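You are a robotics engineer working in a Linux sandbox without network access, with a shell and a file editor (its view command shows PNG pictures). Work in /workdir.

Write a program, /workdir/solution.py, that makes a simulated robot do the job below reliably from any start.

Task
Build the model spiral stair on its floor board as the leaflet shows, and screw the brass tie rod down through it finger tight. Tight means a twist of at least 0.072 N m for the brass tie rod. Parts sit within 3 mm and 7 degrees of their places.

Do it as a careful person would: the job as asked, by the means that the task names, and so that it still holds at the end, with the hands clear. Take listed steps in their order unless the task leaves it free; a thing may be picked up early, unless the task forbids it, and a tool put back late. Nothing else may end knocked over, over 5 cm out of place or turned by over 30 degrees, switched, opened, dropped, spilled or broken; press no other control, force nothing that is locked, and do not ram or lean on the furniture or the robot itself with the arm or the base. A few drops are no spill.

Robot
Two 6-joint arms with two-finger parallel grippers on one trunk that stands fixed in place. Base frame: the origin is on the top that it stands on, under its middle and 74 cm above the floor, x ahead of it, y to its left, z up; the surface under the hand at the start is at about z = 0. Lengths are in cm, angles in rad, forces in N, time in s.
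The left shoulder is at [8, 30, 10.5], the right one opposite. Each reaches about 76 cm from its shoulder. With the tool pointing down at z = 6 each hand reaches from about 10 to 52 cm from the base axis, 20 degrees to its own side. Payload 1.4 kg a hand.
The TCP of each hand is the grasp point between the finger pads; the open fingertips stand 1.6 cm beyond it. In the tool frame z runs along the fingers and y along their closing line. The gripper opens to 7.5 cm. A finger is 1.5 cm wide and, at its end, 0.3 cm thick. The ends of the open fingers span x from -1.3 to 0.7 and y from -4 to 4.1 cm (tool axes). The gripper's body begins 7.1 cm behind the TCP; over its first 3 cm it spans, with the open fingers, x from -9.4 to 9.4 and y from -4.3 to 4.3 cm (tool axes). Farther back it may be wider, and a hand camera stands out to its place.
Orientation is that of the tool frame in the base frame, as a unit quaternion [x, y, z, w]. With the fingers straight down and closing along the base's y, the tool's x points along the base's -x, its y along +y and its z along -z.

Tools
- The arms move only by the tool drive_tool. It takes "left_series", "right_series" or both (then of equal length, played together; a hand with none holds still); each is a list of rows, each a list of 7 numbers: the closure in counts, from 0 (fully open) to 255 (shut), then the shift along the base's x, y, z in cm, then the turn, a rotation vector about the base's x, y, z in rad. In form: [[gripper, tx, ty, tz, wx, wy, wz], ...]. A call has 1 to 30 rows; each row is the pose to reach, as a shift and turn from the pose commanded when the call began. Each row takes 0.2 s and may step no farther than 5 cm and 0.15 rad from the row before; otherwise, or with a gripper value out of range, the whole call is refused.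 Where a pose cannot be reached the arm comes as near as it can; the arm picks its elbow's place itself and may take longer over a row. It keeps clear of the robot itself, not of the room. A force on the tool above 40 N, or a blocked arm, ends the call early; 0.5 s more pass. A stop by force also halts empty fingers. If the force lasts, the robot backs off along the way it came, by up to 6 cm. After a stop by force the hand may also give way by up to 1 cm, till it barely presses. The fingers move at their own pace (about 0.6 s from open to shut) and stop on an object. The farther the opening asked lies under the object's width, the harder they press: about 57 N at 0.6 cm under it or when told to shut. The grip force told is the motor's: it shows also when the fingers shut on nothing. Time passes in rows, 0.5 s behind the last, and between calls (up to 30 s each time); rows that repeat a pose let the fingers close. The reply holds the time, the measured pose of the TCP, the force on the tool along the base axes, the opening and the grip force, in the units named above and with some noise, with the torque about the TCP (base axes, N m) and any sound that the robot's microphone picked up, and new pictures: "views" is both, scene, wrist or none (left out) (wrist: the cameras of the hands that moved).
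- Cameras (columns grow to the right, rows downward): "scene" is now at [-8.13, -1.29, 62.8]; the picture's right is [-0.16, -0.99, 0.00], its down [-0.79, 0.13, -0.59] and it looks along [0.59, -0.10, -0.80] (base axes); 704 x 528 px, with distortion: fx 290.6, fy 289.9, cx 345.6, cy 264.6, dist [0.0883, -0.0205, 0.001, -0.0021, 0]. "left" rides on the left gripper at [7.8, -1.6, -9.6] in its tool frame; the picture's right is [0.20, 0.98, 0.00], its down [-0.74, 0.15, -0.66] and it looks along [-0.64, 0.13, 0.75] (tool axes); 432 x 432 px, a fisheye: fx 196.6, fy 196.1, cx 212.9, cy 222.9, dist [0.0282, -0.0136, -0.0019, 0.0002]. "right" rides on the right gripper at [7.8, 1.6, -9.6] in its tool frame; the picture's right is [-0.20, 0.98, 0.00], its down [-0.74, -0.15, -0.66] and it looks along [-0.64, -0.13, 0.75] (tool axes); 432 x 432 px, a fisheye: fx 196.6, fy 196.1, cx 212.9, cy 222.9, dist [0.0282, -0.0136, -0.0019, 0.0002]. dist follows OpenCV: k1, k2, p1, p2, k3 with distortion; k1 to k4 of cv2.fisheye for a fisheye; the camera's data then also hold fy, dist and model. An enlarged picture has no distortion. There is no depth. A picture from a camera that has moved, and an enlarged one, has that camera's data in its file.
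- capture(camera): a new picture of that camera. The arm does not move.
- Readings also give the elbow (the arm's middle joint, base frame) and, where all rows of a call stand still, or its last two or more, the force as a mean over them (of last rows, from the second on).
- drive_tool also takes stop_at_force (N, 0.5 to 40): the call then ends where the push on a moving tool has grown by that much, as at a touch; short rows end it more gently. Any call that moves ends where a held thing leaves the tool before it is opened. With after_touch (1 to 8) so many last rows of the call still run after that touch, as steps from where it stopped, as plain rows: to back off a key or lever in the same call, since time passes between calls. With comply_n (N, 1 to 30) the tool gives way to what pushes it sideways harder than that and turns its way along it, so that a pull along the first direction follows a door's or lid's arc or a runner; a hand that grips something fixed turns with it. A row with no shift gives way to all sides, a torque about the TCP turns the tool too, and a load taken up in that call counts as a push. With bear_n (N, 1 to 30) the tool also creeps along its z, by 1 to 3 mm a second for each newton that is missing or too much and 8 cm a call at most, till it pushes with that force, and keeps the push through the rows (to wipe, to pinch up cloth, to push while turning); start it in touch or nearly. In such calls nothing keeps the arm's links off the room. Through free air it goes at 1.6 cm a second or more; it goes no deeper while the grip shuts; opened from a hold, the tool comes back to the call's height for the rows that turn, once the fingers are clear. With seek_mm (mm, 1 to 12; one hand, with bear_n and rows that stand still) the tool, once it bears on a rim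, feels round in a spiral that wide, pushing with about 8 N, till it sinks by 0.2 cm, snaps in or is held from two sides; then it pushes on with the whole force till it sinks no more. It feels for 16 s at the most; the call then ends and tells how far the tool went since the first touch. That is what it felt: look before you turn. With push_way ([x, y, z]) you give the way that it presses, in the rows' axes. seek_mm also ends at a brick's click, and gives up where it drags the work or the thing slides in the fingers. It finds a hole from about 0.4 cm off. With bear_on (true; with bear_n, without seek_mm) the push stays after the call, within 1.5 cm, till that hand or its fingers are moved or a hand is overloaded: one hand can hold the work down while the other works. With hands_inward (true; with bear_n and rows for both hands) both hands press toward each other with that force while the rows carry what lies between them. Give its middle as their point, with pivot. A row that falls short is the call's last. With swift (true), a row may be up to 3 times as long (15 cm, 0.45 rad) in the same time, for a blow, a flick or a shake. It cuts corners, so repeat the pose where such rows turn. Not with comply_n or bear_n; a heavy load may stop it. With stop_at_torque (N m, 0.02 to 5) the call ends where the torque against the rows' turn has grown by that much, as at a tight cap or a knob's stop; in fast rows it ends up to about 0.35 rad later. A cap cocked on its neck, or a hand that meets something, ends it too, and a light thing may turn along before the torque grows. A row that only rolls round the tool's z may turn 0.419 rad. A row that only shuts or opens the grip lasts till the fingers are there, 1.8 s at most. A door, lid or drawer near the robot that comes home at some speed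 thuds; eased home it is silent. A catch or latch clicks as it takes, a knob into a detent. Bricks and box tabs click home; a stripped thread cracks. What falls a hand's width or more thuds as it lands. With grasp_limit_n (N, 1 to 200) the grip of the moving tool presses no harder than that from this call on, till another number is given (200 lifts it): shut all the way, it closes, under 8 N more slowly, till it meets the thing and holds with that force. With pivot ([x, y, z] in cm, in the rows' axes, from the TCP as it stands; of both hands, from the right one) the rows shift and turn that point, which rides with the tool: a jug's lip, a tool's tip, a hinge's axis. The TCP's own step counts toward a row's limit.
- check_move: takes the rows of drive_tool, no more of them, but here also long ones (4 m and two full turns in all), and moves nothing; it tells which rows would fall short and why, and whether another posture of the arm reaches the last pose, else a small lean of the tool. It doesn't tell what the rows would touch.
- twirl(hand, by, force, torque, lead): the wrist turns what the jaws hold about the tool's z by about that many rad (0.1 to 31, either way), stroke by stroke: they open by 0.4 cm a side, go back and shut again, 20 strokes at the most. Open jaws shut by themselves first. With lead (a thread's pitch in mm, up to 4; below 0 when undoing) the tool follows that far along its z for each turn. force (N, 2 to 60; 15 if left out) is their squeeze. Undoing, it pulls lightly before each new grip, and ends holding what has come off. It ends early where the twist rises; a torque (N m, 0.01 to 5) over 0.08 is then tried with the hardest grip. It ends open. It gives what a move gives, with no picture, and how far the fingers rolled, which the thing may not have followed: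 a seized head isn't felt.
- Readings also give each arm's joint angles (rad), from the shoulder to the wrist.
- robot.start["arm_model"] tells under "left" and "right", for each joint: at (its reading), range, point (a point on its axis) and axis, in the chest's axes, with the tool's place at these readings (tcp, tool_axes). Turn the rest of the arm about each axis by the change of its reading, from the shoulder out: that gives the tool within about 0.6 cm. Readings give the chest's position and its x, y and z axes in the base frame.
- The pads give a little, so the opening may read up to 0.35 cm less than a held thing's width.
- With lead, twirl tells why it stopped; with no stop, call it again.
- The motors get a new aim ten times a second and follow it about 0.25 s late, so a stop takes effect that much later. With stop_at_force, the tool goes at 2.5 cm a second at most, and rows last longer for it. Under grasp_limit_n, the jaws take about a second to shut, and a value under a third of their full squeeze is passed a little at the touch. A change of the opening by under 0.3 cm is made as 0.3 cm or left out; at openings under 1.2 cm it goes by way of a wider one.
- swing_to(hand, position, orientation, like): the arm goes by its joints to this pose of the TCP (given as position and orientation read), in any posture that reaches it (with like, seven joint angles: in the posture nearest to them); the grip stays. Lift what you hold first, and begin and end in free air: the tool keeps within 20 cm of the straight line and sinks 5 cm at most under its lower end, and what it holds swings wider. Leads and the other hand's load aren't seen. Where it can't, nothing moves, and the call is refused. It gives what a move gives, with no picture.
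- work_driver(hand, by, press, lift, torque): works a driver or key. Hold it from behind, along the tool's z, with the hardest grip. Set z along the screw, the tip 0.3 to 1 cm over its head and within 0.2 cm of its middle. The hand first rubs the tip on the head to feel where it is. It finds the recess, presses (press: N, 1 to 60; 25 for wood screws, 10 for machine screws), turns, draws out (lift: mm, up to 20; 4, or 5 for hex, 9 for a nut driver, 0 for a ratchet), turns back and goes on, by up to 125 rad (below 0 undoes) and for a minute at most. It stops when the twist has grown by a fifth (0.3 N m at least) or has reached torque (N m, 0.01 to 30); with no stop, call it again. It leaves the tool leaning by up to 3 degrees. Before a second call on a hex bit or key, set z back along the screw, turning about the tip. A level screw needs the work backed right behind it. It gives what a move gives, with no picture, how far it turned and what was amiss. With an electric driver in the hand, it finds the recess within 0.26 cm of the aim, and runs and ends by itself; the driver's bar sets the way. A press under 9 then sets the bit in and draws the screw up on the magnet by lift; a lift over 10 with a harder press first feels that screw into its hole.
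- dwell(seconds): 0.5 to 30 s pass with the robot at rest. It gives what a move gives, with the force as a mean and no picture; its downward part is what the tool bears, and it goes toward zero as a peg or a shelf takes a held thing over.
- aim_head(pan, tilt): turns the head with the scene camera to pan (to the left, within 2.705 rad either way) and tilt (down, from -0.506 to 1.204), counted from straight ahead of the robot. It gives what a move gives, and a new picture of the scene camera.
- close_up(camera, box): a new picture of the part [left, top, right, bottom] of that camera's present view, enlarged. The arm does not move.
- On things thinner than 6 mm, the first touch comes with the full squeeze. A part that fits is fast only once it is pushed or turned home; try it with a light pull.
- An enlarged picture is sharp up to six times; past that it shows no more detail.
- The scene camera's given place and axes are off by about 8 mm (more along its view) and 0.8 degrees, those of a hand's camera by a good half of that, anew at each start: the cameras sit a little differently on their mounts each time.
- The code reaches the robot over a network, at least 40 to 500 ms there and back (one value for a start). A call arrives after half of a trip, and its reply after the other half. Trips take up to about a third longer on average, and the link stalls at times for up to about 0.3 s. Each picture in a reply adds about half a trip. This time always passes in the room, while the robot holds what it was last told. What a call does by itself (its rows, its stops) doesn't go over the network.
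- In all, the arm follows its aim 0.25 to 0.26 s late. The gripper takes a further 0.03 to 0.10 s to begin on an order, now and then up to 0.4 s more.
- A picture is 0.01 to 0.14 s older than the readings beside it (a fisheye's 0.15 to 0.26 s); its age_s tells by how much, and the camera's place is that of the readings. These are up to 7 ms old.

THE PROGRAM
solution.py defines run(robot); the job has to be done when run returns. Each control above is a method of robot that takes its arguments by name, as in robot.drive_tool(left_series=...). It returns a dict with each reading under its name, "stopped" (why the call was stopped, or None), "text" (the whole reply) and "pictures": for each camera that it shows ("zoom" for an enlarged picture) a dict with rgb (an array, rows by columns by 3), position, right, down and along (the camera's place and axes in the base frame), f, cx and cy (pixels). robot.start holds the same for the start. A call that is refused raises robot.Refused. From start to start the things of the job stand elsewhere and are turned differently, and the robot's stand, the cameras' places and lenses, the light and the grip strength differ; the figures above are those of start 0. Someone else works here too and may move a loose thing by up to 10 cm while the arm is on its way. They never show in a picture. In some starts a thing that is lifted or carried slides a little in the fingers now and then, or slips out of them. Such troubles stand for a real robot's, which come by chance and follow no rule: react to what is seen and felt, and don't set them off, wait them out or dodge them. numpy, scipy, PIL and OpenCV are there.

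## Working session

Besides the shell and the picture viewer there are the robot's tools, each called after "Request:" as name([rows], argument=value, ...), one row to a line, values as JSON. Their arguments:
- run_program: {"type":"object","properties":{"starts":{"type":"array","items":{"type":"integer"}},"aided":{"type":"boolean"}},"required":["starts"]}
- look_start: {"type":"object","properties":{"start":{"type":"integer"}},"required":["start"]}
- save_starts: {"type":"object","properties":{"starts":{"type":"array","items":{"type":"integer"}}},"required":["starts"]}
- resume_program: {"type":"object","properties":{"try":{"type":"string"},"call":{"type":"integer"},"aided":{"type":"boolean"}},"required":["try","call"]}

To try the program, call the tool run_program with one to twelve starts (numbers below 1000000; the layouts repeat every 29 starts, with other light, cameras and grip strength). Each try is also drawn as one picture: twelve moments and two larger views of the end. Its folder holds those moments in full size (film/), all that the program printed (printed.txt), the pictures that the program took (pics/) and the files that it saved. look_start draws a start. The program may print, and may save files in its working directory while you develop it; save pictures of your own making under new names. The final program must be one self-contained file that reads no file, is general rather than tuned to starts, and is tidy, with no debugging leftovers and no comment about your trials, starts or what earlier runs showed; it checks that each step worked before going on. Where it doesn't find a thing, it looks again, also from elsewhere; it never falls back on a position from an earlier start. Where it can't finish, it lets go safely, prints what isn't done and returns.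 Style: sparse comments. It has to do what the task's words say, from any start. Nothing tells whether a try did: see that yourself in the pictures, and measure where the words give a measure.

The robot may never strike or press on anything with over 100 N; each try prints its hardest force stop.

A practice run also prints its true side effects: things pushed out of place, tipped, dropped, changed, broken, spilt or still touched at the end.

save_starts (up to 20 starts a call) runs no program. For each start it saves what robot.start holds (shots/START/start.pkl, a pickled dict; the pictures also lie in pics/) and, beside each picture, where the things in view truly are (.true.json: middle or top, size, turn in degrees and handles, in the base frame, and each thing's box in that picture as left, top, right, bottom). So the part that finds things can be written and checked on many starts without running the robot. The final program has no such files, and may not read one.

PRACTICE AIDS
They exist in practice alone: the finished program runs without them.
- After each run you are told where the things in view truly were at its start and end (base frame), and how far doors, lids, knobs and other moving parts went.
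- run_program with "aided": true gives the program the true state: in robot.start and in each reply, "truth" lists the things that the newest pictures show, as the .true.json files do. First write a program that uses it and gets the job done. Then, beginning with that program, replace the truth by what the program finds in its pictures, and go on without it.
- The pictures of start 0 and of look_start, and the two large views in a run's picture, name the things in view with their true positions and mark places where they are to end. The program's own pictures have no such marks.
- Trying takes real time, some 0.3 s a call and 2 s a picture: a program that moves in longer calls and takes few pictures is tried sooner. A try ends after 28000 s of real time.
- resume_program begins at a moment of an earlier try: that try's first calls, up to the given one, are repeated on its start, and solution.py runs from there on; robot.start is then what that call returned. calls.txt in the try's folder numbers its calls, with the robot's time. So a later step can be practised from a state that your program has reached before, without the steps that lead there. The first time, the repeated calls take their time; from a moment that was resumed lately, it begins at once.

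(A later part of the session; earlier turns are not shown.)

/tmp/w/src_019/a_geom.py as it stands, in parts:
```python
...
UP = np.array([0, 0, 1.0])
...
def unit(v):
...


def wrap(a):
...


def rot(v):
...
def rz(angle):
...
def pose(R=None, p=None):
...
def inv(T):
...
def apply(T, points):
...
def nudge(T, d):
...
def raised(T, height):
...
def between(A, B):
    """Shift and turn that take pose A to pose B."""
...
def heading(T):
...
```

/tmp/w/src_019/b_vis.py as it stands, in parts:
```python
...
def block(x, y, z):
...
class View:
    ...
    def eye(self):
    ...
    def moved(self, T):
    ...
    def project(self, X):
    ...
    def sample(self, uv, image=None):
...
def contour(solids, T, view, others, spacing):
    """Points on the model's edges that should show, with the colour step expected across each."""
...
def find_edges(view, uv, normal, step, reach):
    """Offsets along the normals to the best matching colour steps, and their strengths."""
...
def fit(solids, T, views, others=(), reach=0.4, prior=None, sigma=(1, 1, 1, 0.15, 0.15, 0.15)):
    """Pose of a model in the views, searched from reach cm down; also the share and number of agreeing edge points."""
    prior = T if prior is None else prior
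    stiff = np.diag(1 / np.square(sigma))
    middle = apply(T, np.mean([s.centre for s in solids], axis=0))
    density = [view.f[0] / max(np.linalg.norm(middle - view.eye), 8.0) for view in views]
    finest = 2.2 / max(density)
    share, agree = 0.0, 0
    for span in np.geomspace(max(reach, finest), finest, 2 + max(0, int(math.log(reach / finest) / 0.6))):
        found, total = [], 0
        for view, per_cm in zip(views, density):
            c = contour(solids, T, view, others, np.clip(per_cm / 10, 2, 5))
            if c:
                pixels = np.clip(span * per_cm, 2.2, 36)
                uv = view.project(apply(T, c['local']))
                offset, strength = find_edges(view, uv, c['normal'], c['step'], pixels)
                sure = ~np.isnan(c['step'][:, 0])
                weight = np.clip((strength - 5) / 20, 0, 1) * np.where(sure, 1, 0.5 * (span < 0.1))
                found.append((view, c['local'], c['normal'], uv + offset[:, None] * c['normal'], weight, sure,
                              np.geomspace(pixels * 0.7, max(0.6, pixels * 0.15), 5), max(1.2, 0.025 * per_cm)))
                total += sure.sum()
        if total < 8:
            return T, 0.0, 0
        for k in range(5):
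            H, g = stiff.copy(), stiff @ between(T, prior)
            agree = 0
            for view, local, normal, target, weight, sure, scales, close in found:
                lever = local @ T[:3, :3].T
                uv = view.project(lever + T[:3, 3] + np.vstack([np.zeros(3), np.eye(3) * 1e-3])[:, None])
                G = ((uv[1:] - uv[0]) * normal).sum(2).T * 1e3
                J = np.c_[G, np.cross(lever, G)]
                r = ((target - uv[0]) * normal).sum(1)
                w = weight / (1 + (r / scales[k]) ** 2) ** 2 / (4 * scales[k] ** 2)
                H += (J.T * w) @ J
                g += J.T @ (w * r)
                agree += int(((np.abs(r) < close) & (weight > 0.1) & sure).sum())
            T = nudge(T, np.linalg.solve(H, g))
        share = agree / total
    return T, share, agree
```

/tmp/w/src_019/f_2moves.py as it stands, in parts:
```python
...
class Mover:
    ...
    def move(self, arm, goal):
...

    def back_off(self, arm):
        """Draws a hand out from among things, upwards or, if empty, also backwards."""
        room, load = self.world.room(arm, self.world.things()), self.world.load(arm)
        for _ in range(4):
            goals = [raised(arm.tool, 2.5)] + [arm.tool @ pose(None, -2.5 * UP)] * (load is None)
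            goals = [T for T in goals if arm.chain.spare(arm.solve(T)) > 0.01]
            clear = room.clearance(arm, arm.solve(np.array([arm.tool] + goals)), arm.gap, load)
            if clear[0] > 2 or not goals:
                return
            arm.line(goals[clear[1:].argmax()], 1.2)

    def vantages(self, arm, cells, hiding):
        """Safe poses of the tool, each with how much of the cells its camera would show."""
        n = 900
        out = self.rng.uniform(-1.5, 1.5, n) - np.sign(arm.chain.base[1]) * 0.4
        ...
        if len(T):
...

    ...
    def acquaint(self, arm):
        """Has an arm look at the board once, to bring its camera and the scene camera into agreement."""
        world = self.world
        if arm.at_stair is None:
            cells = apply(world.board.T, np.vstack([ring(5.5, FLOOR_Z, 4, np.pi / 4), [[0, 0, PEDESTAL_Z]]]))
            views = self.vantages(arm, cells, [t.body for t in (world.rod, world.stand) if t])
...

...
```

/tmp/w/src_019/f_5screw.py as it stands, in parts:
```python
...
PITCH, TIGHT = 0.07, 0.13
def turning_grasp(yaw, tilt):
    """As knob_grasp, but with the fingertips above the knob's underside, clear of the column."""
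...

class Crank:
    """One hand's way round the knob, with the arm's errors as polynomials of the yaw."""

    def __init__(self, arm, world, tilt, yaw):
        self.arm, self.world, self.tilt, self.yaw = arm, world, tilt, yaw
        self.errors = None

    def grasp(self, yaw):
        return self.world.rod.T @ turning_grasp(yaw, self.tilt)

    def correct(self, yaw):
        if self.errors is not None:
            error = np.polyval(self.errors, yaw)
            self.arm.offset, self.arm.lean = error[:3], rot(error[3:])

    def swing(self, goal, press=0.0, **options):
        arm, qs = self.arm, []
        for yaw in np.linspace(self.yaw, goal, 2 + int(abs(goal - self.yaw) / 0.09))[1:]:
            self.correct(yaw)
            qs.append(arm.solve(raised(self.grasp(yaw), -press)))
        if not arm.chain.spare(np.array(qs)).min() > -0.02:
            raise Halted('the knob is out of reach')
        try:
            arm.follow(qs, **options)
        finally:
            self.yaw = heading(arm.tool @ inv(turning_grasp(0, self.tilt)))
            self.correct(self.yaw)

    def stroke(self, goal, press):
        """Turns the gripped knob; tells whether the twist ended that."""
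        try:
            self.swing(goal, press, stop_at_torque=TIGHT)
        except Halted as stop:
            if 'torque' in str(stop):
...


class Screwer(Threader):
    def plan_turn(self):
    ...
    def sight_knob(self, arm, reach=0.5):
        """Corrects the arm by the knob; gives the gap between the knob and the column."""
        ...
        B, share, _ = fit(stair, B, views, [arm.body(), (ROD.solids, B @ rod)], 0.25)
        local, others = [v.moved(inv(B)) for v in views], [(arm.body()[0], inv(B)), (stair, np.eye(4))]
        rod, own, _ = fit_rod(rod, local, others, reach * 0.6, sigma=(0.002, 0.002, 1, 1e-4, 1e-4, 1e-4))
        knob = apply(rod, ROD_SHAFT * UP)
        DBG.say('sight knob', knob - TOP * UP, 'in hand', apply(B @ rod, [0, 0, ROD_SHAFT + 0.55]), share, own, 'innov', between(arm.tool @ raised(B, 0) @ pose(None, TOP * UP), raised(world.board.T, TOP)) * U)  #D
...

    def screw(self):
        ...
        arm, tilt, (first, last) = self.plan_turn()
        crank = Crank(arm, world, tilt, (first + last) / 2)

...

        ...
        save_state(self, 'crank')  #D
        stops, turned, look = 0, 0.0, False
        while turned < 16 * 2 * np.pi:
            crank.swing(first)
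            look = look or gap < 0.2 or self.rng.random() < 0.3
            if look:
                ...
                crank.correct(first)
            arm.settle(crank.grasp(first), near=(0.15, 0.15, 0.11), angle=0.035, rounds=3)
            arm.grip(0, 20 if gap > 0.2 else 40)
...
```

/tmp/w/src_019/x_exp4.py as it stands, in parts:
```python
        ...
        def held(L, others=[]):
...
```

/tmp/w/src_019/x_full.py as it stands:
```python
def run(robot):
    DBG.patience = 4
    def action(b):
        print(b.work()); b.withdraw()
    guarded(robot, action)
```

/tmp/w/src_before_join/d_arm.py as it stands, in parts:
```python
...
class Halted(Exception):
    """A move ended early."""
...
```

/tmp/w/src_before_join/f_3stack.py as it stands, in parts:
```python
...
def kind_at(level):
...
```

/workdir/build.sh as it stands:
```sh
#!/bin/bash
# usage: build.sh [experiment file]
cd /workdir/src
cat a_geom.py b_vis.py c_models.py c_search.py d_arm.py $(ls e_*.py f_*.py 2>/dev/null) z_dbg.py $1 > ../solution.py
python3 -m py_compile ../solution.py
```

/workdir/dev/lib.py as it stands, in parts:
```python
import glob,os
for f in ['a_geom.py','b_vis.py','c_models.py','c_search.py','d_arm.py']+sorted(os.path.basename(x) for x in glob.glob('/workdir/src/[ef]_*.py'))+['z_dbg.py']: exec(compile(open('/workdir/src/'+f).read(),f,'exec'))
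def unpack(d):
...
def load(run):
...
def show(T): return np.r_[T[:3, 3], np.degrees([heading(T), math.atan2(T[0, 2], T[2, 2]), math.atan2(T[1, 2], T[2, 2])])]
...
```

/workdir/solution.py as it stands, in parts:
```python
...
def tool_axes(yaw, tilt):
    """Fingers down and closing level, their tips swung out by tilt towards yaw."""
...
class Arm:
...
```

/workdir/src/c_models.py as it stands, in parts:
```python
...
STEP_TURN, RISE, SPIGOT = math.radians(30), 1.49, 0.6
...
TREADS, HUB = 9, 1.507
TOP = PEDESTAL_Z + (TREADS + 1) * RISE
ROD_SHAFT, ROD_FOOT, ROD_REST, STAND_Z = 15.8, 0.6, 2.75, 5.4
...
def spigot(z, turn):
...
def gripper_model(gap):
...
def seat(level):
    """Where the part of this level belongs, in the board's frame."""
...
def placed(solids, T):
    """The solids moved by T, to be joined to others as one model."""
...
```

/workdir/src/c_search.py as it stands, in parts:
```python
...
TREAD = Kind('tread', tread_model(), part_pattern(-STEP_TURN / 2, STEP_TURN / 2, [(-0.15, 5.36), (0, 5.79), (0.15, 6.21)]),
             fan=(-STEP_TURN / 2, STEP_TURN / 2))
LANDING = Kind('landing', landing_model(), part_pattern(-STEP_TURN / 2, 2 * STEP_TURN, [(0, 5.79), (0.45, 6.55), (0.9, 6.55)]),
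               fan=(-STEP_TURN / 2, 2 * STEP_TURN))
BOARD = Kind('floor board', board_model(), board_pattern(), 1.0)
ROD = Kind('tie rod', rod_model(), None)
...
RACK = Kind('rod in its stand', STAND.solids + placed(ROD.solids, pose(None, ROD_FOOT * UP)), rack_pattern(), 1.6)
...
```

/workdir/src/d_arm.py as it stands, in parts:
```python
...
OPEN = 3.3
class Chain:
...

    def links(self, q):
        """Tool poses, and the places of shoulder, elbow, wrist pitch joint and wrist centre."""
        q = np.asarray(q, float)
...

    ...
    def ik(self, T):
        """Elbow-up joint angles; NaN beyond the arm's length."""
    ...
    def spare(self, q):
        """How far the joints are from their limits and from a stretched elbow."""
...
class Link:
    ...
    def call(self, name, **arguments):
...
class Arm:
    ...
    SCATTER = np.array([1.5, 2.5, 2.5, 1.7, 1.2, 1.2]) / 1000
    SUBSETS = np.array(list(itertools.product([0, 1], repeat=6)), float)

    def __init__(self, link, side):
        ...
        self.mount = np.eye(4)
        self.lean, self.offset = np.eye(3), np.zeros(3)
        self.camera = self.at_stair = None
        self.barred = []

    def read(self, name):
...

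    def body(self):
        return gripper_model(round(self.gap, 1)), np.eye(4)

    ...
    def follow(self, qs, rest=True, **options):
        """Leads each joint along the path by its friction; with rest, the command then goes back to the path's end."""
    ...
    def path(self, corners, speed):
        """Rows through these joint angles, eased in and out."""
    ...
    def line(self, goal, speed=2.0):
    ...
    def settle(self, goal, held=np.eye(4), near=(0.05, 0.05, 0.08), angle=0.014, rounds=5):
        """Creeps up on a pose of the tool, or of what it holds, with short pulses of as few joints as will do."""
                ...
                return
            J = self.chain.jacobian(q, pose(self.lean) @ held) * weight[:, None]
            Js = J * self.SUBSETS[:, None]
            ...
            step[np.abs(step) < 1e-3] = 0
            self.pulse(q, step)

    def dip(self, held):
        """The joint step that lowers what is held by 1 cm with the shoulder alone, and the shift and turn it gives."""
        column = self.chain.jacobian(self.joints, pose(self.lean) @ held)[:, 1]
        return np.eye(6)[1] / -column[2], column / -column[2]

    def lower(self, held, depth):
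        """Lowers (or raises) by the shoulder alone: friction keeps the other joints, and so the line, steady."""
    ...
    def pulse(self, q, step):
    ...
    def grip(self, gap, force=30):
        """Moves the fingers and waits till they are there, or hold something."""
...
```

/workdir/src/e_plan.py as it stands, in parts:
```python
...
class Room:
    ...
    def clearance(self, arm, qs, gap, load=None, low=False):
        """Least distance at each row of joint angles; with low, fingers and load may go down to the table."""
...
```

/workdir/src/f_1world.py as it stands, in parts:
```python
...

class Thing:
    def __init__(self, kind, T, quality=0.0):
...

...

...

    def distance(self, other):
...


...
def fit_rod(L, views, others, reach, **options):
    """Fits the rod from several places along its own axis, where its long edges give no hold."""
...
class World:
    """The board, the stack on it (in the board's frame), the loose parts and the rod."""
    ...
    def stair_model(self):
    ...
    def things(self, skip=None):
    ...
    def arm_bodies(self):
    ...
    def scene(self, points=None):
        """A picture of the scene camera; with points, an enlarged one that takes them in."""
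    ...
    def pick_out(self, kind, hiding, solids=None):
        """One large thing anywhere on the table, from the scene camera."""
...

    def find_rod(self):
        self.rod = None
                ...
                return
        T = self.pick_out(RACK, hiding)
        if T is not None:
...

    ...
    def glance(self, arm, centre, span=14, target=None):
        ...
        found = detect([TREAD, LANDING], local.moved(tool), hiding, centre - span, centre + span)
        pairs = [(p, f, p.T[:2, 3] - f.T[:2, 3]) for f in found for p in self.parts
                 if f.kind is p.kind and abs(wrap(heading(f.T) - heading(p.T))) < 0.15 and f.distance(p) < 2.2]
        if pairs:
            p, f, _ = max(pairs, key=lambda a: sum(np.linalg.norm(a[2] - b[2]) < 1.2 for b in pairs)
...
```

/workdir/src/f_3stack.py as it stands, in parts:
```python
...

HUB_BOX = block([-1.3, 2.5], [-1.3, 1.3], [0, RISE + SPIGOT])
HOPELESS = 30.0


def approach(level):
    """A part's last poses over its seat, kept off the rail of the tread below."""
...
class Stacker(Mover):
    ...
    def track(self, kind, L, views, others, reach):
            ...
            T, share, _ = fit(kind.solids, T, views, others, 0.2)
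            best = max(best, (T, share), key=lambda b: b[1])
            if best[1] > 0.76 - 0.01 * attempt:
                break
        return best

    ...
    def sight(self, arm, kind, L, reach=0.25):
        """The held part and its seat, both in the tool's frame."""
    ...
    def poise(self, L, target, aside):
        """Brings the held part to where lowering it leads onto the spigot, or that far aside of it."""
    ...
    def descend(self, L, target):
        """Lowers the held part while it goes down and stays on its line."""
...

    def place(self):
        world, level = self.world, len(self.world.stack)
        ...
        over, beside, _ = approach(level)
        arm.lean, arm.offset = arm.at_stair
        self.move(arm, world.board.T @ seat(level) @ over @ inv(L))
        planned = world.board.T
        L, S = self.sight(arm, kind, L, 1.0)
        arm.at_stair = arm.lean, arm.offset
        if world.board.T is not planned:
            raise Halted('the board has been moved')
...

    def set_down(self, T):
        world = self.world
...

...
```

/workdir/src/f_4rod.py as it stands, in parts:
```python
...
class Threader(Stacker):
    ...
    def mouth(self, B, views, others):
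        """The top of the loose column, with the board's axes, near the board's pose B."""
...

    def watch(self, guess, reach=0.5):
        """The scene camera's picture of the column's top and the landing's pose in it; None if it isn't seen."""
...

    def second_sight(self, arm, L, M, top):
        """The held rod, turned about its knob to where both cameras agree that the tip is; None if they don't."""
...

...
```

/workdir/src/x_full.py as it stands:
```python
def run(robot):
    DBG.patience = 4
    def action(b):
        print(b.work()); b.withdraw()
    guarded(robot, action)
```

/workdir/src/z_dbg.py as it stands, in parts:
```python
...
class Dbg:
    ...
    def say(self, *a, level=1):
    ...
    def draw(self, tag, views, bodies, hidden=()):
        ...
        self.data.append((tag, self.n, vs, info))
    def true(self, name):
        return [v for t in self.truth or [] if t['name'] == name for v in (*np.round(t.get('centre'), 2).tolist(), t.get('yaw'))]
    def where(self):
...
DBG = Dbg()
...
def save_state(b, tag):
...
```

```bash
cd /workdir; rm -rf /tmp/w/src_020; cp -r src /tmp/w/src_020; python3 - <<'E'
import re
def sub(f, a, b, n=1):
    s=open('src/'+f).read()
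    assert s.count(a)>=1, (f,a)
    if n==1: assert s.count(a)==1, (f,a,s.count(a))
    open('src/'+f,'w').write(s.replace(a,b))
# arm error model
sub('d_arm.py', """        self.lean, self.offset = np.eye(3), np.zeros(3)
        self.camera = self.at_stair = None
""", """        self.camera, self.acquainted = None, False
        self.postures, self.errors = np.zeros((0, 6)), np.zeros((0, 6))
""")
s=open('src/d_arm.py').read()
a=s.index("    def links(self, q):\n        \"\"\"As the chain gives"); b=s.index("    def body(self):")
s=s[:a]+'''    def error(self, q):
        """What the readings miss in these postures, as a shift and three wrist angles; near the last sighting, that rules."""
        if len(self.errors) == 0:
            return np.zeros(np.shape(q))
        apart = cdist(np.vstack([np.reshape(q, (-1, 6)), self.postures[-1]]), self.postures, 'sqeuclidean')
        weight = 1 / np.square(0.15 + apart)
        mean = weight @ self.errors / weight.sum(1, keepdims=True)
        return (mean + np.exp(-apart[:, -1:] / 0.6) * (self.errors[-1] - mean[-1]))[:-1].reshape(np.shape(q))

    def links(self, q, error=None):
        error = self.error(q) if error is None else error
        T, joints = self.chain.links(q + error * self.WRIST)
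        T[..., :3, 3] += error[..., :3]
        return T, joints + error[..., None, :3]

    @property
    def tool(self):
        return self.links(self.joints)[0]

    def solve(self, T):
        error = np.broadcast_to(self.error(self.joints), T.shape[:-2] + (6,))
        for _ in range(3):
            told = T.copy()
            told[..., :3, 3] -= error[..., :3]
            q = self.chain.ik(told) - error * self.WRIST
            error = self.error(np.nan_to_num(q))
        return q

    def jacobian(self, held=np.eye(4)):
        q = self.joints
        return self.chain.jacobian(q + self.error(q) * self.WRIST, held)

    def anchor(self, seen, known):
        """Notes the error of the readings, from a pose seen in the tool's frame whose true place is known."""
        q, true = self.joints, known @ inv(seen)
        error, spin = self.error(q), self.jacobian()[3:, 3:]
        DBG.anchor(self, q, true)  #D
        for _ in range(3):
            error[3:] += np.linalg.solve(spin, between(self.links(q, error)[0], true)[3:])
        error[:3] += between(self.links(q, error)[0], true)[:3]
        others = np.abs(self.postures - q).max(1) > 0.2
        self.postures, self.errors = np.vstack([self.postures[others], q]), np.vstack([self.errors[others], error])

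'''+s[b:]
open('src/d_arm.py','w').write(s)
sub('d_arm.py', "    SUBSETS = ", "    WRIST = np.array([0, 0, 0, 1, 1, 1])\n    SUBSETS = ")
sub('d_arm.py', "J = self.chain.jacobian(q, pose(self.lean) @ held) * weight[:, None]", "J = self.jacobian(held) * weight[:, None]")
sub('d_arm.py', "            self.pulse(q, step)\n", "            self.pulse(q, step / max(1, np.abs(step).sum() / 0.08))\n")
sub('d_arm.py', "column = self.chain.jacobian(self.joints, pose(self.lean) @ held)[:, 1]", "column = self.jacobian(held)[:, 1]")
sub('f_2moves.py', "        if arm.at_stair is None:\n", "        if not arm.acquainted:\n")
sub('f_2moves.py', "        arm.at_stair = arm.lean, arm.offset\n", "        arm.acquainted = True\n")
sub('f_3stack.py', "        arm.lean, arm.offset = arm.at_stair\n", "")
sub('f_3stack.py', "        arm.at_stair = arm.lean, arm.offset\n", "")
sub('f_4rod.py', "        arm.lean, arm.offset = arm.at_stair\n", "")
sub('z_dbg.py', "    def true(self, name):", """    def anchor(self, arm, q, true):
        import sys
        self.data.append(('anchor', self.n, [], dict(side=arm.side, q=q, true=true, by=sys._getframe(2).f_code.co_name, miss=between(arm.links(q)[0], true))))
    def true(self, name):""")
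E
grep -n "lean\b\|\.offset\|at_stair" src/[d-f]*.py | grep -v "self.offset\b.*zero\|offsets"
```

```text
src/d_arm.py:38:        T[..., :3, :3], T[..., :3, 3], T[..., 3, 3] = R, joints[-1] + R @ self.offset, 1
src/d_arm.py:51:        wrist = T[..., :3, 3] - T[..., :3, :3] @ self.offset - self.base
src/f_4rod.py:226:            seen, lean = self.watch(top, 0.8), np.zeros(6)
src/f_4rod.py:229:                lean = between(rest @ to_mouth, top @ to_mouth) * [1, 1, 0, 1, 1, 0]
src/f_4rod.py:230:            DBG.say('thread', aim, height, 'lean', lean * U, 'steer', steer * U, 'slip', slip, share, 'F', arm.read('contact_force'))  #D
src/f_4rod.py:231:            steer -= lean * ([0.7] * 3 + [0.5 * (height < TOP - 3)] * 3)
src/f_4rod.py:235:            if np.linalg.norm(lean[:2]) < 0.35:
src/f_5screw.py:25:            self.arm.offset, self.arm.lean = error[:3], rot(error[3:])
src/f_5screw.py:100:        arm.lean, arm.offset = arm.at_stair
src/f_5screw.py:109:            errors.append(np.r_[arm.offset, rotvec(arm.lean)])
src/f_5screw.py:118:                offset = arm.offset
src/f_5screw.py:120:                crank.errors[-1, :3] += 0.6 * (arm.offset - offset)
```

```bash
cd /workdir; cat > dev/ed.py <<'E'
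def sub(f, a, b):
    s=open('/workdir/src/'+f).read()
    assert s.count(a)==1, (f,a,s.count(a))
    open('/workdir/src/'+f,'w').write(s.replace(a,b))
def cut(f, a, b, new):
    s=open('/workdir/src/'+f).read()
    assert s.count(a)==1, (f,a,s.count(a))
    i=s.index(a); j=s.index(b,i) if b else len(s)
    open('/workdir/src/'+f,'w').write(s[:i]+new+s[j:])
E
python3 - <<'E'
import sys; sys.path.insert(0,'dev')
from ed import *
sub('d_arm.py', """        others = np.abs(self.postures - q).max(1) > 0.2
""", """        apart = np.abs(self.postures - q).max(1)
        others = apart > np.maximum(0.2, 0.4 * np.linalg.norm((self.errors - error)[:, :3], axis=1))
""")
cut('f_5screw.py', "class Crank:", "class Screwer", '''class Crank:
    """One hand's way round the knob."""

    def __init__(self, arm, world, tilt):
        self.arm, self.world, self.tilt = arm, world, tilt

    @property
    def yaw(self):
        return heading(self.arm.tool @ inv(turning_grasp(0, self.tilt)))

    def grasp(self, yaw):
        return self.world.rod.T @ turning_grasp(yaw, self.tilt)

    def swing(self, goal, press=0.0, stride=0.12, **options):
        yaws = np.linspace(self.yaw, goal, 2 + int(abs(goal - self.yaw) / stride))[1:]
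        qs = self.arm.solve(np.array([raised(self.grasp(yaw), -press) for yaw in yaws]))
        if not self.arm.chain.spare(qs).min() > -0.02:
            raise Halted('the knob is out of reach')
        self.arm.follow(qs, **options)

    def stroke(self, goal, press):
        """Turns the gripped knob; tells whether the twist ended that."""
        try:
            self.swing(goal, press, 0.09, stop_at_torque=TIGHT)
        except Halted as stop:
            if 'torque' in str(stop):
                return True
            if 'left the tool' not in str(stop):
                raise
        return False


''')
sub('f_5screw.py', """        local, others = [v.moved(inv(B)) for v in views], [(arm.body()[0], inv(B)), (stair, np.eye(4))]
        rod, own, _ = fit_rod(rod, local, others, reach * 0.6, sigma=(0.002, 0.002, 1, 1e-4, 1e-4, 1e-4))
""", """        B = raised(self.mouth(B, views, [arm.body(), (ROD.solids, B @ rod)]), 0) @ pose(None, -TOP * UP)
        local, others = [v.moved(inv(B)) for v in views], [(arm.body()[0], inv(B)), (stair, np.eye(4))]
        rod, own, _ = fit_rod(rod, local, others, reach * 0.6, sigma=(0.02, 0.02, 1, 1e-4, 1e-4, 1e-4))
""".replace("raised(self.mouth(B, views, [arm.body(), (ROD.solids, B @ rod)]), 0)","self.mouth(B, views, [arm.body(), (ROD.solids, B @ rod)])"))
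cut('f_5screw.py', "        crank = Crank(arm, world, tilt, (first", "        stops, turned, look", '''        crank, middle = Crank(arm, world, tilt), (first + last) / 2

        def believe(gap):
            world.rod.T = pose(None, world.board.T[:3, 3] + (TOP - ROD_SHAFT + max(gap, 0)) * UP)
            return gap

        self.acquaint(arm)
        self.move(arm, crank.grasp(middle) @ pose(None, -4 * UP))
        believe(self.sight_knob(arm, 1.5))
        arm.line(crank.grasp(middle), 1.2)
        self.sight_knob(arm)
        for yaw in np.linspace(last, first, 4):
            crank.swing(yaw)
            start = gap = self.sight_knob(arm)
        believe(gap)
        save_state(self, 'crank')  #D
''')
cut('f_5screw.py', "            crank.swing(first)\n            look", "            arm.settle(crank.grasp(first)", '''            if turned:
                crank.swing(first)
            if look or gap < 0.2 or self.rng.random() < 0.3:
                gap = believe(0.5 * gap + 0.5 * self.sight_knob(arm))
''')
E
sed -n 60,125p src/f_5screw.py | grep -v "#D"; grep -E "sight knob" runs/020_start[24]/log.txt | cut -c15-120 | awk 'NR<=8 || (NR>=24 && NR<=30)'
```

```text
    def sight_knob(self, arm, reach=0.5):
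        """Corrects the arm by the knob; gives the gap between the knob and the column."""
        world, planned = self.world, self.world.board.T
        stair, rod = world.stair_model(), inv(world.board.T) @ world.rod.T
        views = [arm.look()]
        B = self.fit_stair(arm, views, [arm.body(), (ROD.solids, inv(arm.tool) @ world.rod.T)], reach)[0]
        if world.board.T is not planned:
            raise Halted('the board has been moved')
        views.append(arm.look(apply(B @ rod, KNOB_BOX), 1.3))
        B, share, _ = fit(stair, B, views, [arm.body(), (ROD.solids, B @ rod)], 0.25)
        B = self.mouth(B, views, [arm.body(), (ROD.solids, B @ rod)]) @ pose(None, -TOP * UP)
        local, others = [v.moved(inv(B)) for v in views], [(arm.body()[0], inv(B)), (stair, np.eye(4))]
        rod, own, _ = fit_rod(rod, local, others, reach * 0.6, sigma=(0.02, 0.02, 1, 1e-4, 1e-4, 1e-4))
        knob = apply(rod, ROD_SHAFT * UP)
        if share < 0.45 or own < 0.4:
            raise Halted('the knob is not to be seen')
        arm.anchor(B @ pose(None, knob * [1, 1, 0]), world.board.T)
        return knob[2] - TOP

    def screw(self):
        """Turns the knob in strokes till it lies on the column and twice running stops the hand by its twist."""
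        world = self.world
        arm, tilt, (first, last) = self.plan_turn()
        crank, middle = Crank(arm, world, tilt), (first + last) / 2

        def believe(gap):
            world.rod.T = pose(None, world.board.T[:3, 3] + (TOP - ROD_SHAFT + max(gap, 0)) * UP)
            return gap

        self.acquaint(arm)
        self.move(arm, crank.grasp(middle) @ pose(None, -4 * UP))
        believe(self.sight_knob(arm, 1.5))
        arm.line(crank.grasp(middle), 1.2)
        self.sight_knob(arm)
        for yaw in np.linspace(last, first, 4):
            crank.swing(yaw)
            start = gap = self.sight_knob(arm)
        believe(gap)
        stops, turned, look = 0, 0.0, False
        while turned < 16 * 2 * np.pi:
            if turned:
                crank.swing(first)
            if look or gap < 0.2 or self.rng.random() < 0.3:
                gap = believe(0.5 * gap + 0.5 * self.sight_knob(arm))
            arm.settle(crank.grasp(first), near=(0.15, 0.15, 0.11), angle=0.035, rounds=3)
            arm.grip(0, 20 if gap > 0.2 else 40)
            press = min(0.1 + 0.01 * turned, 0.3) if gap > start - 0.12 and gap > 0.3 else 0
            stopped = 1.25 < arm.gap < 1.65 and crank.stroke(last, press)
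            angle = first - crank.yaw
            arm.grip(2.5, 20)
            stops = stops + 1 if stopped and (angle < 0.7 or not stops) else 0
            if stops >= 2 and gap < 0.17:
                arm.line(arm.tool @ pose(None, -4 * UP), 1.2)
                return
            if stops > 4:
                raise Halted('the tie rod binds before it is down')
            gap = believe(gap - PITCH * angle / (2 * np.pi))
            turned, look = turned + max(angle, 1.0), angle < first - last - 0.2
        raise Halted('the tie rod does not come tight')
2/log.txt:[512 799s] sight knob [ 0.   -0.    0.48] in hand [ 0.16 -0.03  5.26] 0.82 0.769 innov [ 2.06  0
2/log.txt:[515 804s] sight knob [-0.    0.    0.48] in hand [ 0.34 -0.04  1.61] 0.811 0.651 innov [ 0.07 -
2/log.txt:[518 809s] sight knob [ 0.   -0.    0.57] in hand [0.72 0.06 2.08] 0.832 0.694 innov [ 0.26  1.6
2/log.txt:[521 814s] sight knob [ 0.   -0.    0.49] in hand [-0.19 -0.12  1.24] 0.795 0.686 innov [-1.3  -
2/log.txt:[524 819s] sight knob [ 0.   -0.    0.49] in hand [ 0.09 -0.15  1.64] 0.831 0.572 innov [-0.26 -
2/log.txt:[527 824s] sight knob [-0.   -0.    0.45] in hand [ 0.31 -0.11  1.85] 0.86 0.542 innov [ 1.34 -0
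2/log.txt:[530 831s] sight knob [ 0.   -0.    0.55] in hand [ 0.26 -0.06  1.76] 0.819 0.763 innov [-1.08  
2/log.txt:[555 906s] sight knob [ 0.   -0.    0.41] in hand [0.1  0.02 1.71] 0.842 0.736 innov [ 0.22 -0.3
4/log.txt:[606 847s] sight knob [ 0.   -0.    0.36] in hand [ 0.05 -0.07  1.48] 0.82 0.813 innov [ 0.08  0
4/log.txt:[646 979s] sight knob [ 0.   -0.    0.17] in hand [ 0.14 -0.01  1.42] 0.83 0.754 innov [ 0.1   0
4/log.txt:[652 996s] sight knob [ 0.   -0.    0.15] in hand [ 0.05 -0.15  1.5 ] 0.805 0.699 innov [-0.16 -
4/log.txt:[658 1012s] sight knob [ 0.   -0.    0.14] in hand [ 0.12 -0.19  1.44] 0.796 0.659 innov [ 0.52 
4/log.txt:[666 1032s] sight knob [ 0.   -0.    0.12] in hand [0.02 0.13 1.5 ] 0.816 0.686 innov [-0.79 -1.
4/log.txt:[672 1048s] sight knob [ 0.  -0.   0.1] in hand [-0.05  0.08  1.51] 0.813 0.672 innov [-0.15 -0.
4/log.txt:[678 1064s] sight knob [ 0.   -0.    0.08] in hand [0.04 0.06 1.62] 0.822 0.672 innov [-0.06 -0.
```

```bash
cd /workdir; python3 - <<'E'
import sys; sys.path.insert(0,'dev')
from ed import *
cut('b_vis.py', "    share, agree = 0.0, 0\n    for span", None, '''    for span in np.geomspace(max(reach, finest), finest, 2 + max(0, int(math.log(reach / finest) / 0.6))):
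        found = []
        for view, per_cm in zip(views, density):
            c = contour(solids, T, view, others, np.clip(per_cm / 10, 2, 5))
            if c:
                pixels = np.clip(span * per_cm, 2.2, 36)
                uv = view.project(apply(T, c['local']))
                offset, strength = find_edges(view, uv, c['normal'], c['step'], pixels)
                sure = ~np.isnan(c['step'][:, 0])
                weight = np.clip((strength - 5) / 20, 0, 1) * np.where(sure, 1, 0.5 * (span < 0.1))
                lit = view.sample(uv + np.array([-3, 3])[:, None, None] * c['normal']).sum(2).max(0) > 200
                found.append((view, c['local'], c['normal'], uv + offset[:, None] * c['normal'], weight, sure, lit,
                              np.geomspace(pixels * 0.7, max(0.6, pixels * 0.15), 5), max(1.2, 0.025 * per_cm)))
        if sum(f[5].sum() for f in found) < 8:
            return T, 0.0, 0
        for k in range(5):
            H, g = stiff.copy(), stiff @ between(T, prior)
            agree = against = 0
            for view, local, normal, target, weight, sure, lit, scales, close in found:
                lever = local @ T[:3, :3].T
                uv = view.project(lever + T[:3, 3] + np.vstack([np.zeros(3), np.eye(3) * 1e-3])[:, None])
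                G = ((uv[1:] - uv[0]) * normal).sum(2).T * 1e3
                J = np.c_[G, np.cross(lever, G)]
                r = ((target - uv[0]) * normal).sum(1)
                w = weight / (1 + (r / scales[k]) ** 2) ** 2 / (4 * scales[k] ** 2)
                H += (J.T * w) @ J
                g += J.T @ (w * r)
                met = (np.abs(r) < close) & (weight > 0.1)
                agree += int((sure & met).sum())
                against += (sure & ~met) @ np.where(lit, 1, 0.3)
            T = nudge(T, np.linalg.solve(H, g))
    return T, agree / (agree + against), agree
''')
sub('f_3stack.py', """            best = max(best, (T, share), key=lambda b: b[1])
            if best[1] > 0.76 - 0.01 * attempt:
""", """            if share > best[1] + 0.06:
                best = T, share
            if best[1] > 0.78 - 0.015 * attempt:
""")
E
cat > dev/an12.py <<'E'
import sys; sys.path.insert(0,'/workdir/dev')
from lib import *
for run in sys.argv[1:]:
    log,data=load(run); S=[];W=[];N=[]
    rng=np.random.default_rng(0)
    for tag,n,views,i in data:
        if tag!='sight' or n%2==0 and n not in(454,): continue
        stack=i['stack']; kind=kind_at(len(stack))
        stair=BOARD.solids+[s for k,T in enumerate(stack) for s in placed(kind_at(k).solids,T)]
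        others=[(gripper_model(round(i['gap'],1)),np.eye(4)),(stair,i['B'])]
        T,share,agree=fit(kind.solids,i['L'],views,others,0.2); S.append(share);N.append(n)
        T2,s2,_=fit(kind.solids,pose(rot([0,rng.choice([-.3,.3]),0]),rng.normal(size=3)*[.5,0,.5])@i['L'],views,others,0.3)
        if np.abs(between(T,T2)*[1,1,1,5,5,5]).max()>0.15: W.append(s2)
    print(run,'right',np.sort(S)[:6],np.array(N)[np.argsort(S)[:6]],np.median(S).round(2),'wrong',np.sort(W)[-6:],np.median(W).round(2))
E
time python3 dev/an12.py 020_start1 020_start2 020_start4
```

```text
020_start1 right [0.66 0.68 0.7  0.71 0.72 0.72] [229 233 223 255 259 201] 0.85 wrong [0.58 0.64 0.64 0.71 0.71 0.78] 0.37
020_start2 right [0.76 0.76 0.82 0.83 0.83 0.83] [257 227 171 249 217 183] 0.88 wrong [0.53 0.53 0.62 0.63 0.65 0.65] 0.38
020_start4 right [0.7  0.79 0.83 0.83 0.84 0.85] [207 177 247 167 239 405] 0.9 wrong [0.55 0.6  0.6  0.62 0.65 0.69] 0.43
real	0m13.277s
user	0m14.359s
sys	0m1.215s
```

```bash
cd /workdir; python3 - <<'E'
import sys; sys.path.insert(0,'dev')
from ed import *
cut('f_4rod.py', "    def watch(self, guess", "    def second_sight", "")
s=open('src/f_4rod.py').read().replace("self.watch(","self.world.watch(").replace("seen = self.world.watch(top, 0.8)\n        if seen is None","seen = world.watch(top, 0.8)\n        if seen is None").replace("seen, lean = self.world.watch","seen, lean = world.watch")
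open('src/f_4rod.py','w').write(s)
cut('f_3stack.py', "HUB_BOX = ", "HOPELESS", "")
sub('f_1world.py', "class Thing:", "HUB_BOX = block([-1.3, 2.5], [-1.3, 1.3], [0, RISE + SPIGOT])\n\n\nclass Thing:")
cut('f_1world.py', "    def find_rod(self):", "        T = self.pick_out(RACK", '''    def watch(self, guess, reach=0.5, box=HUB_BOX):
        """The scene camera's picture of the column's top and the landing's pose in it; None if it isn't seen."""
        view, hiding = self.scene(apply(guess, box)), self.arm_bodies()
        below = inv(self.stack[-1])
        model = LANDING.solids + [s for T in self.stack[-3:-1] for s in placed(TREAD.solids, below @ T)]
        T = fit(model, guess, [view], hiding, reach, sigma=(1, 1, 0.01, 0.05, 0.05, 0.05))[0]
        T, share, agree = fit(model, T, [view], hiding, 0.15, sigma=(1, 1, 0.01, 0.05, 0.05, 0.05))
        DBG.say('   watch', show(T), share, agree)  #D
        DBG.draw('watch', [view], [(model, T)], hiding)  #D
        return (view, T) if share > 0.6 and agree > 150 else None

    def rod_in_column(self, lowest, highest):
        """The height of the rod's tip, if it stands in the column between these."""
        seen = self.watch(self.board.T @ self.stack[-1], 0.8, block([-2, 2], [-2, 2], [-2, highest + 3]))
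        if seen is None:
            return None
        view, B = seen[0], seen[1] @ inv(self.stack[-1])
        hiding = self.arm_bodies() + [(self.stair_model(), B)]
        T, share, agree = fit_rod(B @ pose(None, (lowest + highest) / 2 * UP), [view], hiding, (highest - lowest) / 2,
                                  sigma=(0.05, 0.05, 1, 1e-3, 1e-3, 1e-3))
        DBG.say('rod in column', show(inv(B) @ T), share, agree)  #D
        DBG.draw('column', [view], [(ROD.solids, T)], hiding)  #D
        return (inv(B) @ T)[2, 3] if share > 0.5 and agree > 20 else None

    def find_rod(self):
        known, self.rod = self.threaded and self.rod.T[2, 3], None
        hiding = self.arm_bodies() + [(self.stair_model(), self.board.T)]
        if len(self.stack) > TREADS:
            height = self.rod_in_column(ROD_REST - 0.5, ROD_REST + 1) or known
            if height:
                self.rod = Thing(ROD, pose(None, self.board.T[:3, 3] + height * UP))
                return
''')
# placing: look twice, grip again
cut('f_3stack.py', "    def place(self):", "    def set_down", '''    def mate(self, L, target):
        """Works the held part down onto the spigot."""
        arm, kind = self.world.held.arm, self.world.held.kind
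        # The camera judges depth less well than width, so further tries go along its line of sight.
        along = unit(arm.tool[:3, :3] @ (L[:3, 3] - arm.camera.eye) * [1, 1, 0])
        for shift in (0, -0.07, 0.07, 0, -0.14, 0.14):
            L, target, ready = self.poise(L, target, shift * along)
            if not ready:
                continue
            self.descend(L, target)
            L, S = self.sight(arm, kind, L)
            target, height = arm.tool @ S, (inv(S) @ L)[2, 3]
            if height < 0.22:
                return L
            arm.lower(L, height - SPIGOT - 0.3)
        raise Halted(f'the {kind.name} will not go onto its seat')

    def release(self, arm, kind, L):
        """Lets go of a part on its seat; gives its pose and the seat's, and whether it sits."""
        arm.grip(OPEN)
        self.world.held = None
        for _ in range(2):
            L, S = self.sight(arm, kind, L)
            miss = between(np.eye(4), inv(S) @ L)
            if np.linalg.norm(miss[:3]) < 0.25 and np.abs(miss[3:5]).max() < 0.05 and abs(miss[5]) < 0.1:
                return L, S, True
            self.link.call('dwell', seconds=1.5)
        return L, S, False

    def place(self):
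        world, level, hold = self.world, len(self.world.stack), self.world.held
        arm, kind, L = hold.arm, hold.kind, hold.L
        over, beside, _ = approach(level)
        self.move(arm, world.board.T @ seat(level) @ over @ inv(L))
        planned = world.board.T
        L, S = self.sight(arm, kind, L, 1.0)
        if world.board.T is not planned:
            raise Halted('the board has been moved')
        target = arm.tool @ S
        arm.line(target @ beside @ inv(L), 1.2)
        for _ in range(3):
            L, S, sits = self.release(arm, kind, self.mate(L, target))
            if sits:
                break
            target = arm.tool @ S
            arm.grip(0)
            if not 1.5 < arm.gap < 2.4:
                raise Halted(f'the {kind.name} does not sit')
            world.held = hold
            arm.lower(L, -SPIGOT - 0.2)
            L, S = self.sight(arm, kind, L)
        else:
            raise Halted(f'the {kind.name} does not sit')
        twist = wrap(heading(inv(seat(level)) @ inv(world.board.T) @ arm.tool @ L))
        world.stack.append(seat(level) @ pose(rz(twist)))
        DBG.say('SEATED', level, np.degrees(twist))  #D
        self.back_off(arm, 1.0)

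''')
cut('f_2moves.py', "    def back_off(self, arm):", "    def vantages", '''    def back_off(self, arm, margin=2.0):
        """Draws a hand out from among things, upwards or, if empty, also backwards."""
        room, load = self.world.room(arm, self.world.things()), self.world.load(arm)
        for _ in range(4):
            goals = [raised(arm.tool, 3)] + [arm.tool @ pose(None, -3 * UP)] * (load is None)
            goals = [T for T in goals if arm.chain.spare(arm.solve(T)) > 0.01]
            clear = room.clearance(arm, arm.solve(np.array([arm.tool] + goals)), arm.gap, load)
            if clear[0] > margin or not goals:
                return
            arm.line(goals[clear[1:].argmax()], 1.5)

''')
cut('f_1world.py', "        pairs = [(p, f, p.T", "        if pairs:", '''        pairs = [(p, f, p.T[:2, 3] - f.T[:2, 3]) for f in found for p in self.parts
                 if f.kind is p.kind and abs(wrap(heading(f.T) - heading(p.T))) < 0.17 and f.distance(p) < 3.2]
''')
E
cat > dev/an13.py <<'E'
import sys; sys.path.insert(0,'/workdir/dev')
from lib import *
class W: pass
class M(Threader):
    def __init__(s): s.world=World.__new__(World); s.world.stack=[seat(k) for k in range(10)]
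m=M(); stair=m.world.stair_model()
for run in sys.argv[1:]:
    log,data=load(run); out=[]
    for tag,n,views,i in data:
        if tag!='knob': continue
        B=i['B']; rod=inv(B)@i['L']; body=(gripper_model(round(i['gap'],1)),np.eye(4)); old=rod[2,3]+ROD_SHAFT-TOP
        rod=pose(None,[0,0,rod[2,3]])
        B2=m.mouth(B,views,[body,(ROD.solids,B@rod)])@pose(None,-TOP*UP)
        local,others=[v.moved(inv(B2)) for v in views],[(body[0],inv(B2)),(stair,np.eye(4))]
        r,own,_=fit_rod(rod,local,others,0.3,sigma=(0.02,0.02,1,1e-4,1e-4,1e-4))
        print(n,'old %.2f'%old,'new',apply(r,ROD_SHAFT*UP)-TOP*UP,'%.2f'%own,(inv(B)@B2)[:3,3])
E
python3 dev/an13.py 020_start1 | awk 'NR%2==1'; python3 dev/an13.py 020_start2 | awk 'NR%2==1'
```

```text
551 old 0.45 new [-0.01 -0.    0.44] 0.72 [-0.   -0.    0.03]
557 old 0.46 new [-0.   -0.    0.47] 0.77 [ 0.    0.   -0.01]
563 old 0.50 new [-0.    0.    0.45] 0.62 [ 0.02 -0.    0.03]
577 old 0.45 new [-0.01 -0.    0.46] 0.74 [ 0.01  0.   -0.01]
628 old 0.31 new [-0.01  0.    0.31] 0.72 [ 0.01 -0.01 -0.  ]
662 old 0.19 new [-0.01  0.01  0.2 ] 0.85 [ 0.01 -0.01 -0.  ]
676 old 0.16 new [-0.    0.01  0.16] 0.82 [ 0.01 -0.01 -0.  ]
691 old 0.13 new [-0.01  0.02  0.13] 0.74 [ 0.01 -0.   -0.  ]
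709 old 0.09 new [-0.01  0.02  0.09] 0.84 [ 0.   -0.01  0.  ]
724 old 0.05 new [-0.   -0.    0.05] 0.82 [-0. -0. -0.]
739 old -0.06 new [0.   0.   0.03] 0.75 [-0.04  0.07 -0.01]
512 old 0.48 new [ 0.01 -0.02  0.5 ] 0.87 [-0.01  0.   -0.01]
518 old 0.57 new [ 0.03 -0.01  0.49] 0.74 [-0.03  0.01  0.07]
524 old 0.49 new [-0.02  0.02  0.49] 0.83 [-0.04 -0.01  0.01]
530 old 0.55 new [ 0.03 -0.    0.49] 0.74 [-0.05  0.01  0.05]
562 old 0.40 new [0.04 0.   0.4 ] 0.72 [-0.03  0.01  0.  ]
622 old 0.22 new [ 0.03 -0.    0.21] 0.77 [-0.03 -0.    0.  ]
638 old 0.17 new [0.03 0.   0.19] 0.74 [-0.03  0.    0.  ]
650 old 0.14 new [ 0.03 -0.    0.15] 0.75 [-0.03  0.   -0.  ]
663 old 0.16 new [0.03 0.   0.13] 0.74 [-0.09  0.    0.01]
```

```bash
cd /workdir; sed -i 's/DBG.patience = 4/DBG.patience = 6/' src/x_full.py; ./build.sh x_full.py; python3 dev/undef.py solution.py | grep -v "unused local"; cat > dev/an14.py <<'E'
import sys; sys.path.insert(0,'/workdir/dev')
from lib import *
first=pickle.load(open('/workdir/shots/5/start.pkl','rb'))
class L: pass
link=L(); link.now=dict(first); a=Arm(link,'left')
T=a.tool; a.anchor(np.eye(4), nudge(T,np.array([1,.5,-.3,.05,.03,-.04]))); print(between(T,a.tool), a.errors)
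G=pose(tool_axes(-0.5,0.4),[28,-5,6]); print(between(a.links(a.solve(G))[0],G)*U, a.solve(np.array([[G,G]])).shape, a.links(a.solve(np.array([G,G])))[1].shape, a.solve(pose(None,[200,0,0])))
t=time.time(); [a.tool for _ in range(100)]; print(time.time()-t)
E
python3 dev/an14.py
```

```text
unused globals ['Grasps', 'Resumed', 'load_state', 'os', 'run', 'slant']
unused methods []
[ 1.    0.5  -0.3   0.05  0.03 -0.04] [[ 1.71 -0.52 -0.46  0.03  0.05 -0.04]]
[-0.01  0.02  0.01  0.   -0.    0.  ] (1, 2, 6) (2, 4, 3) [ 0.16   nan   nan   nan  1.52 -0.12]
0.0599520206451416
```

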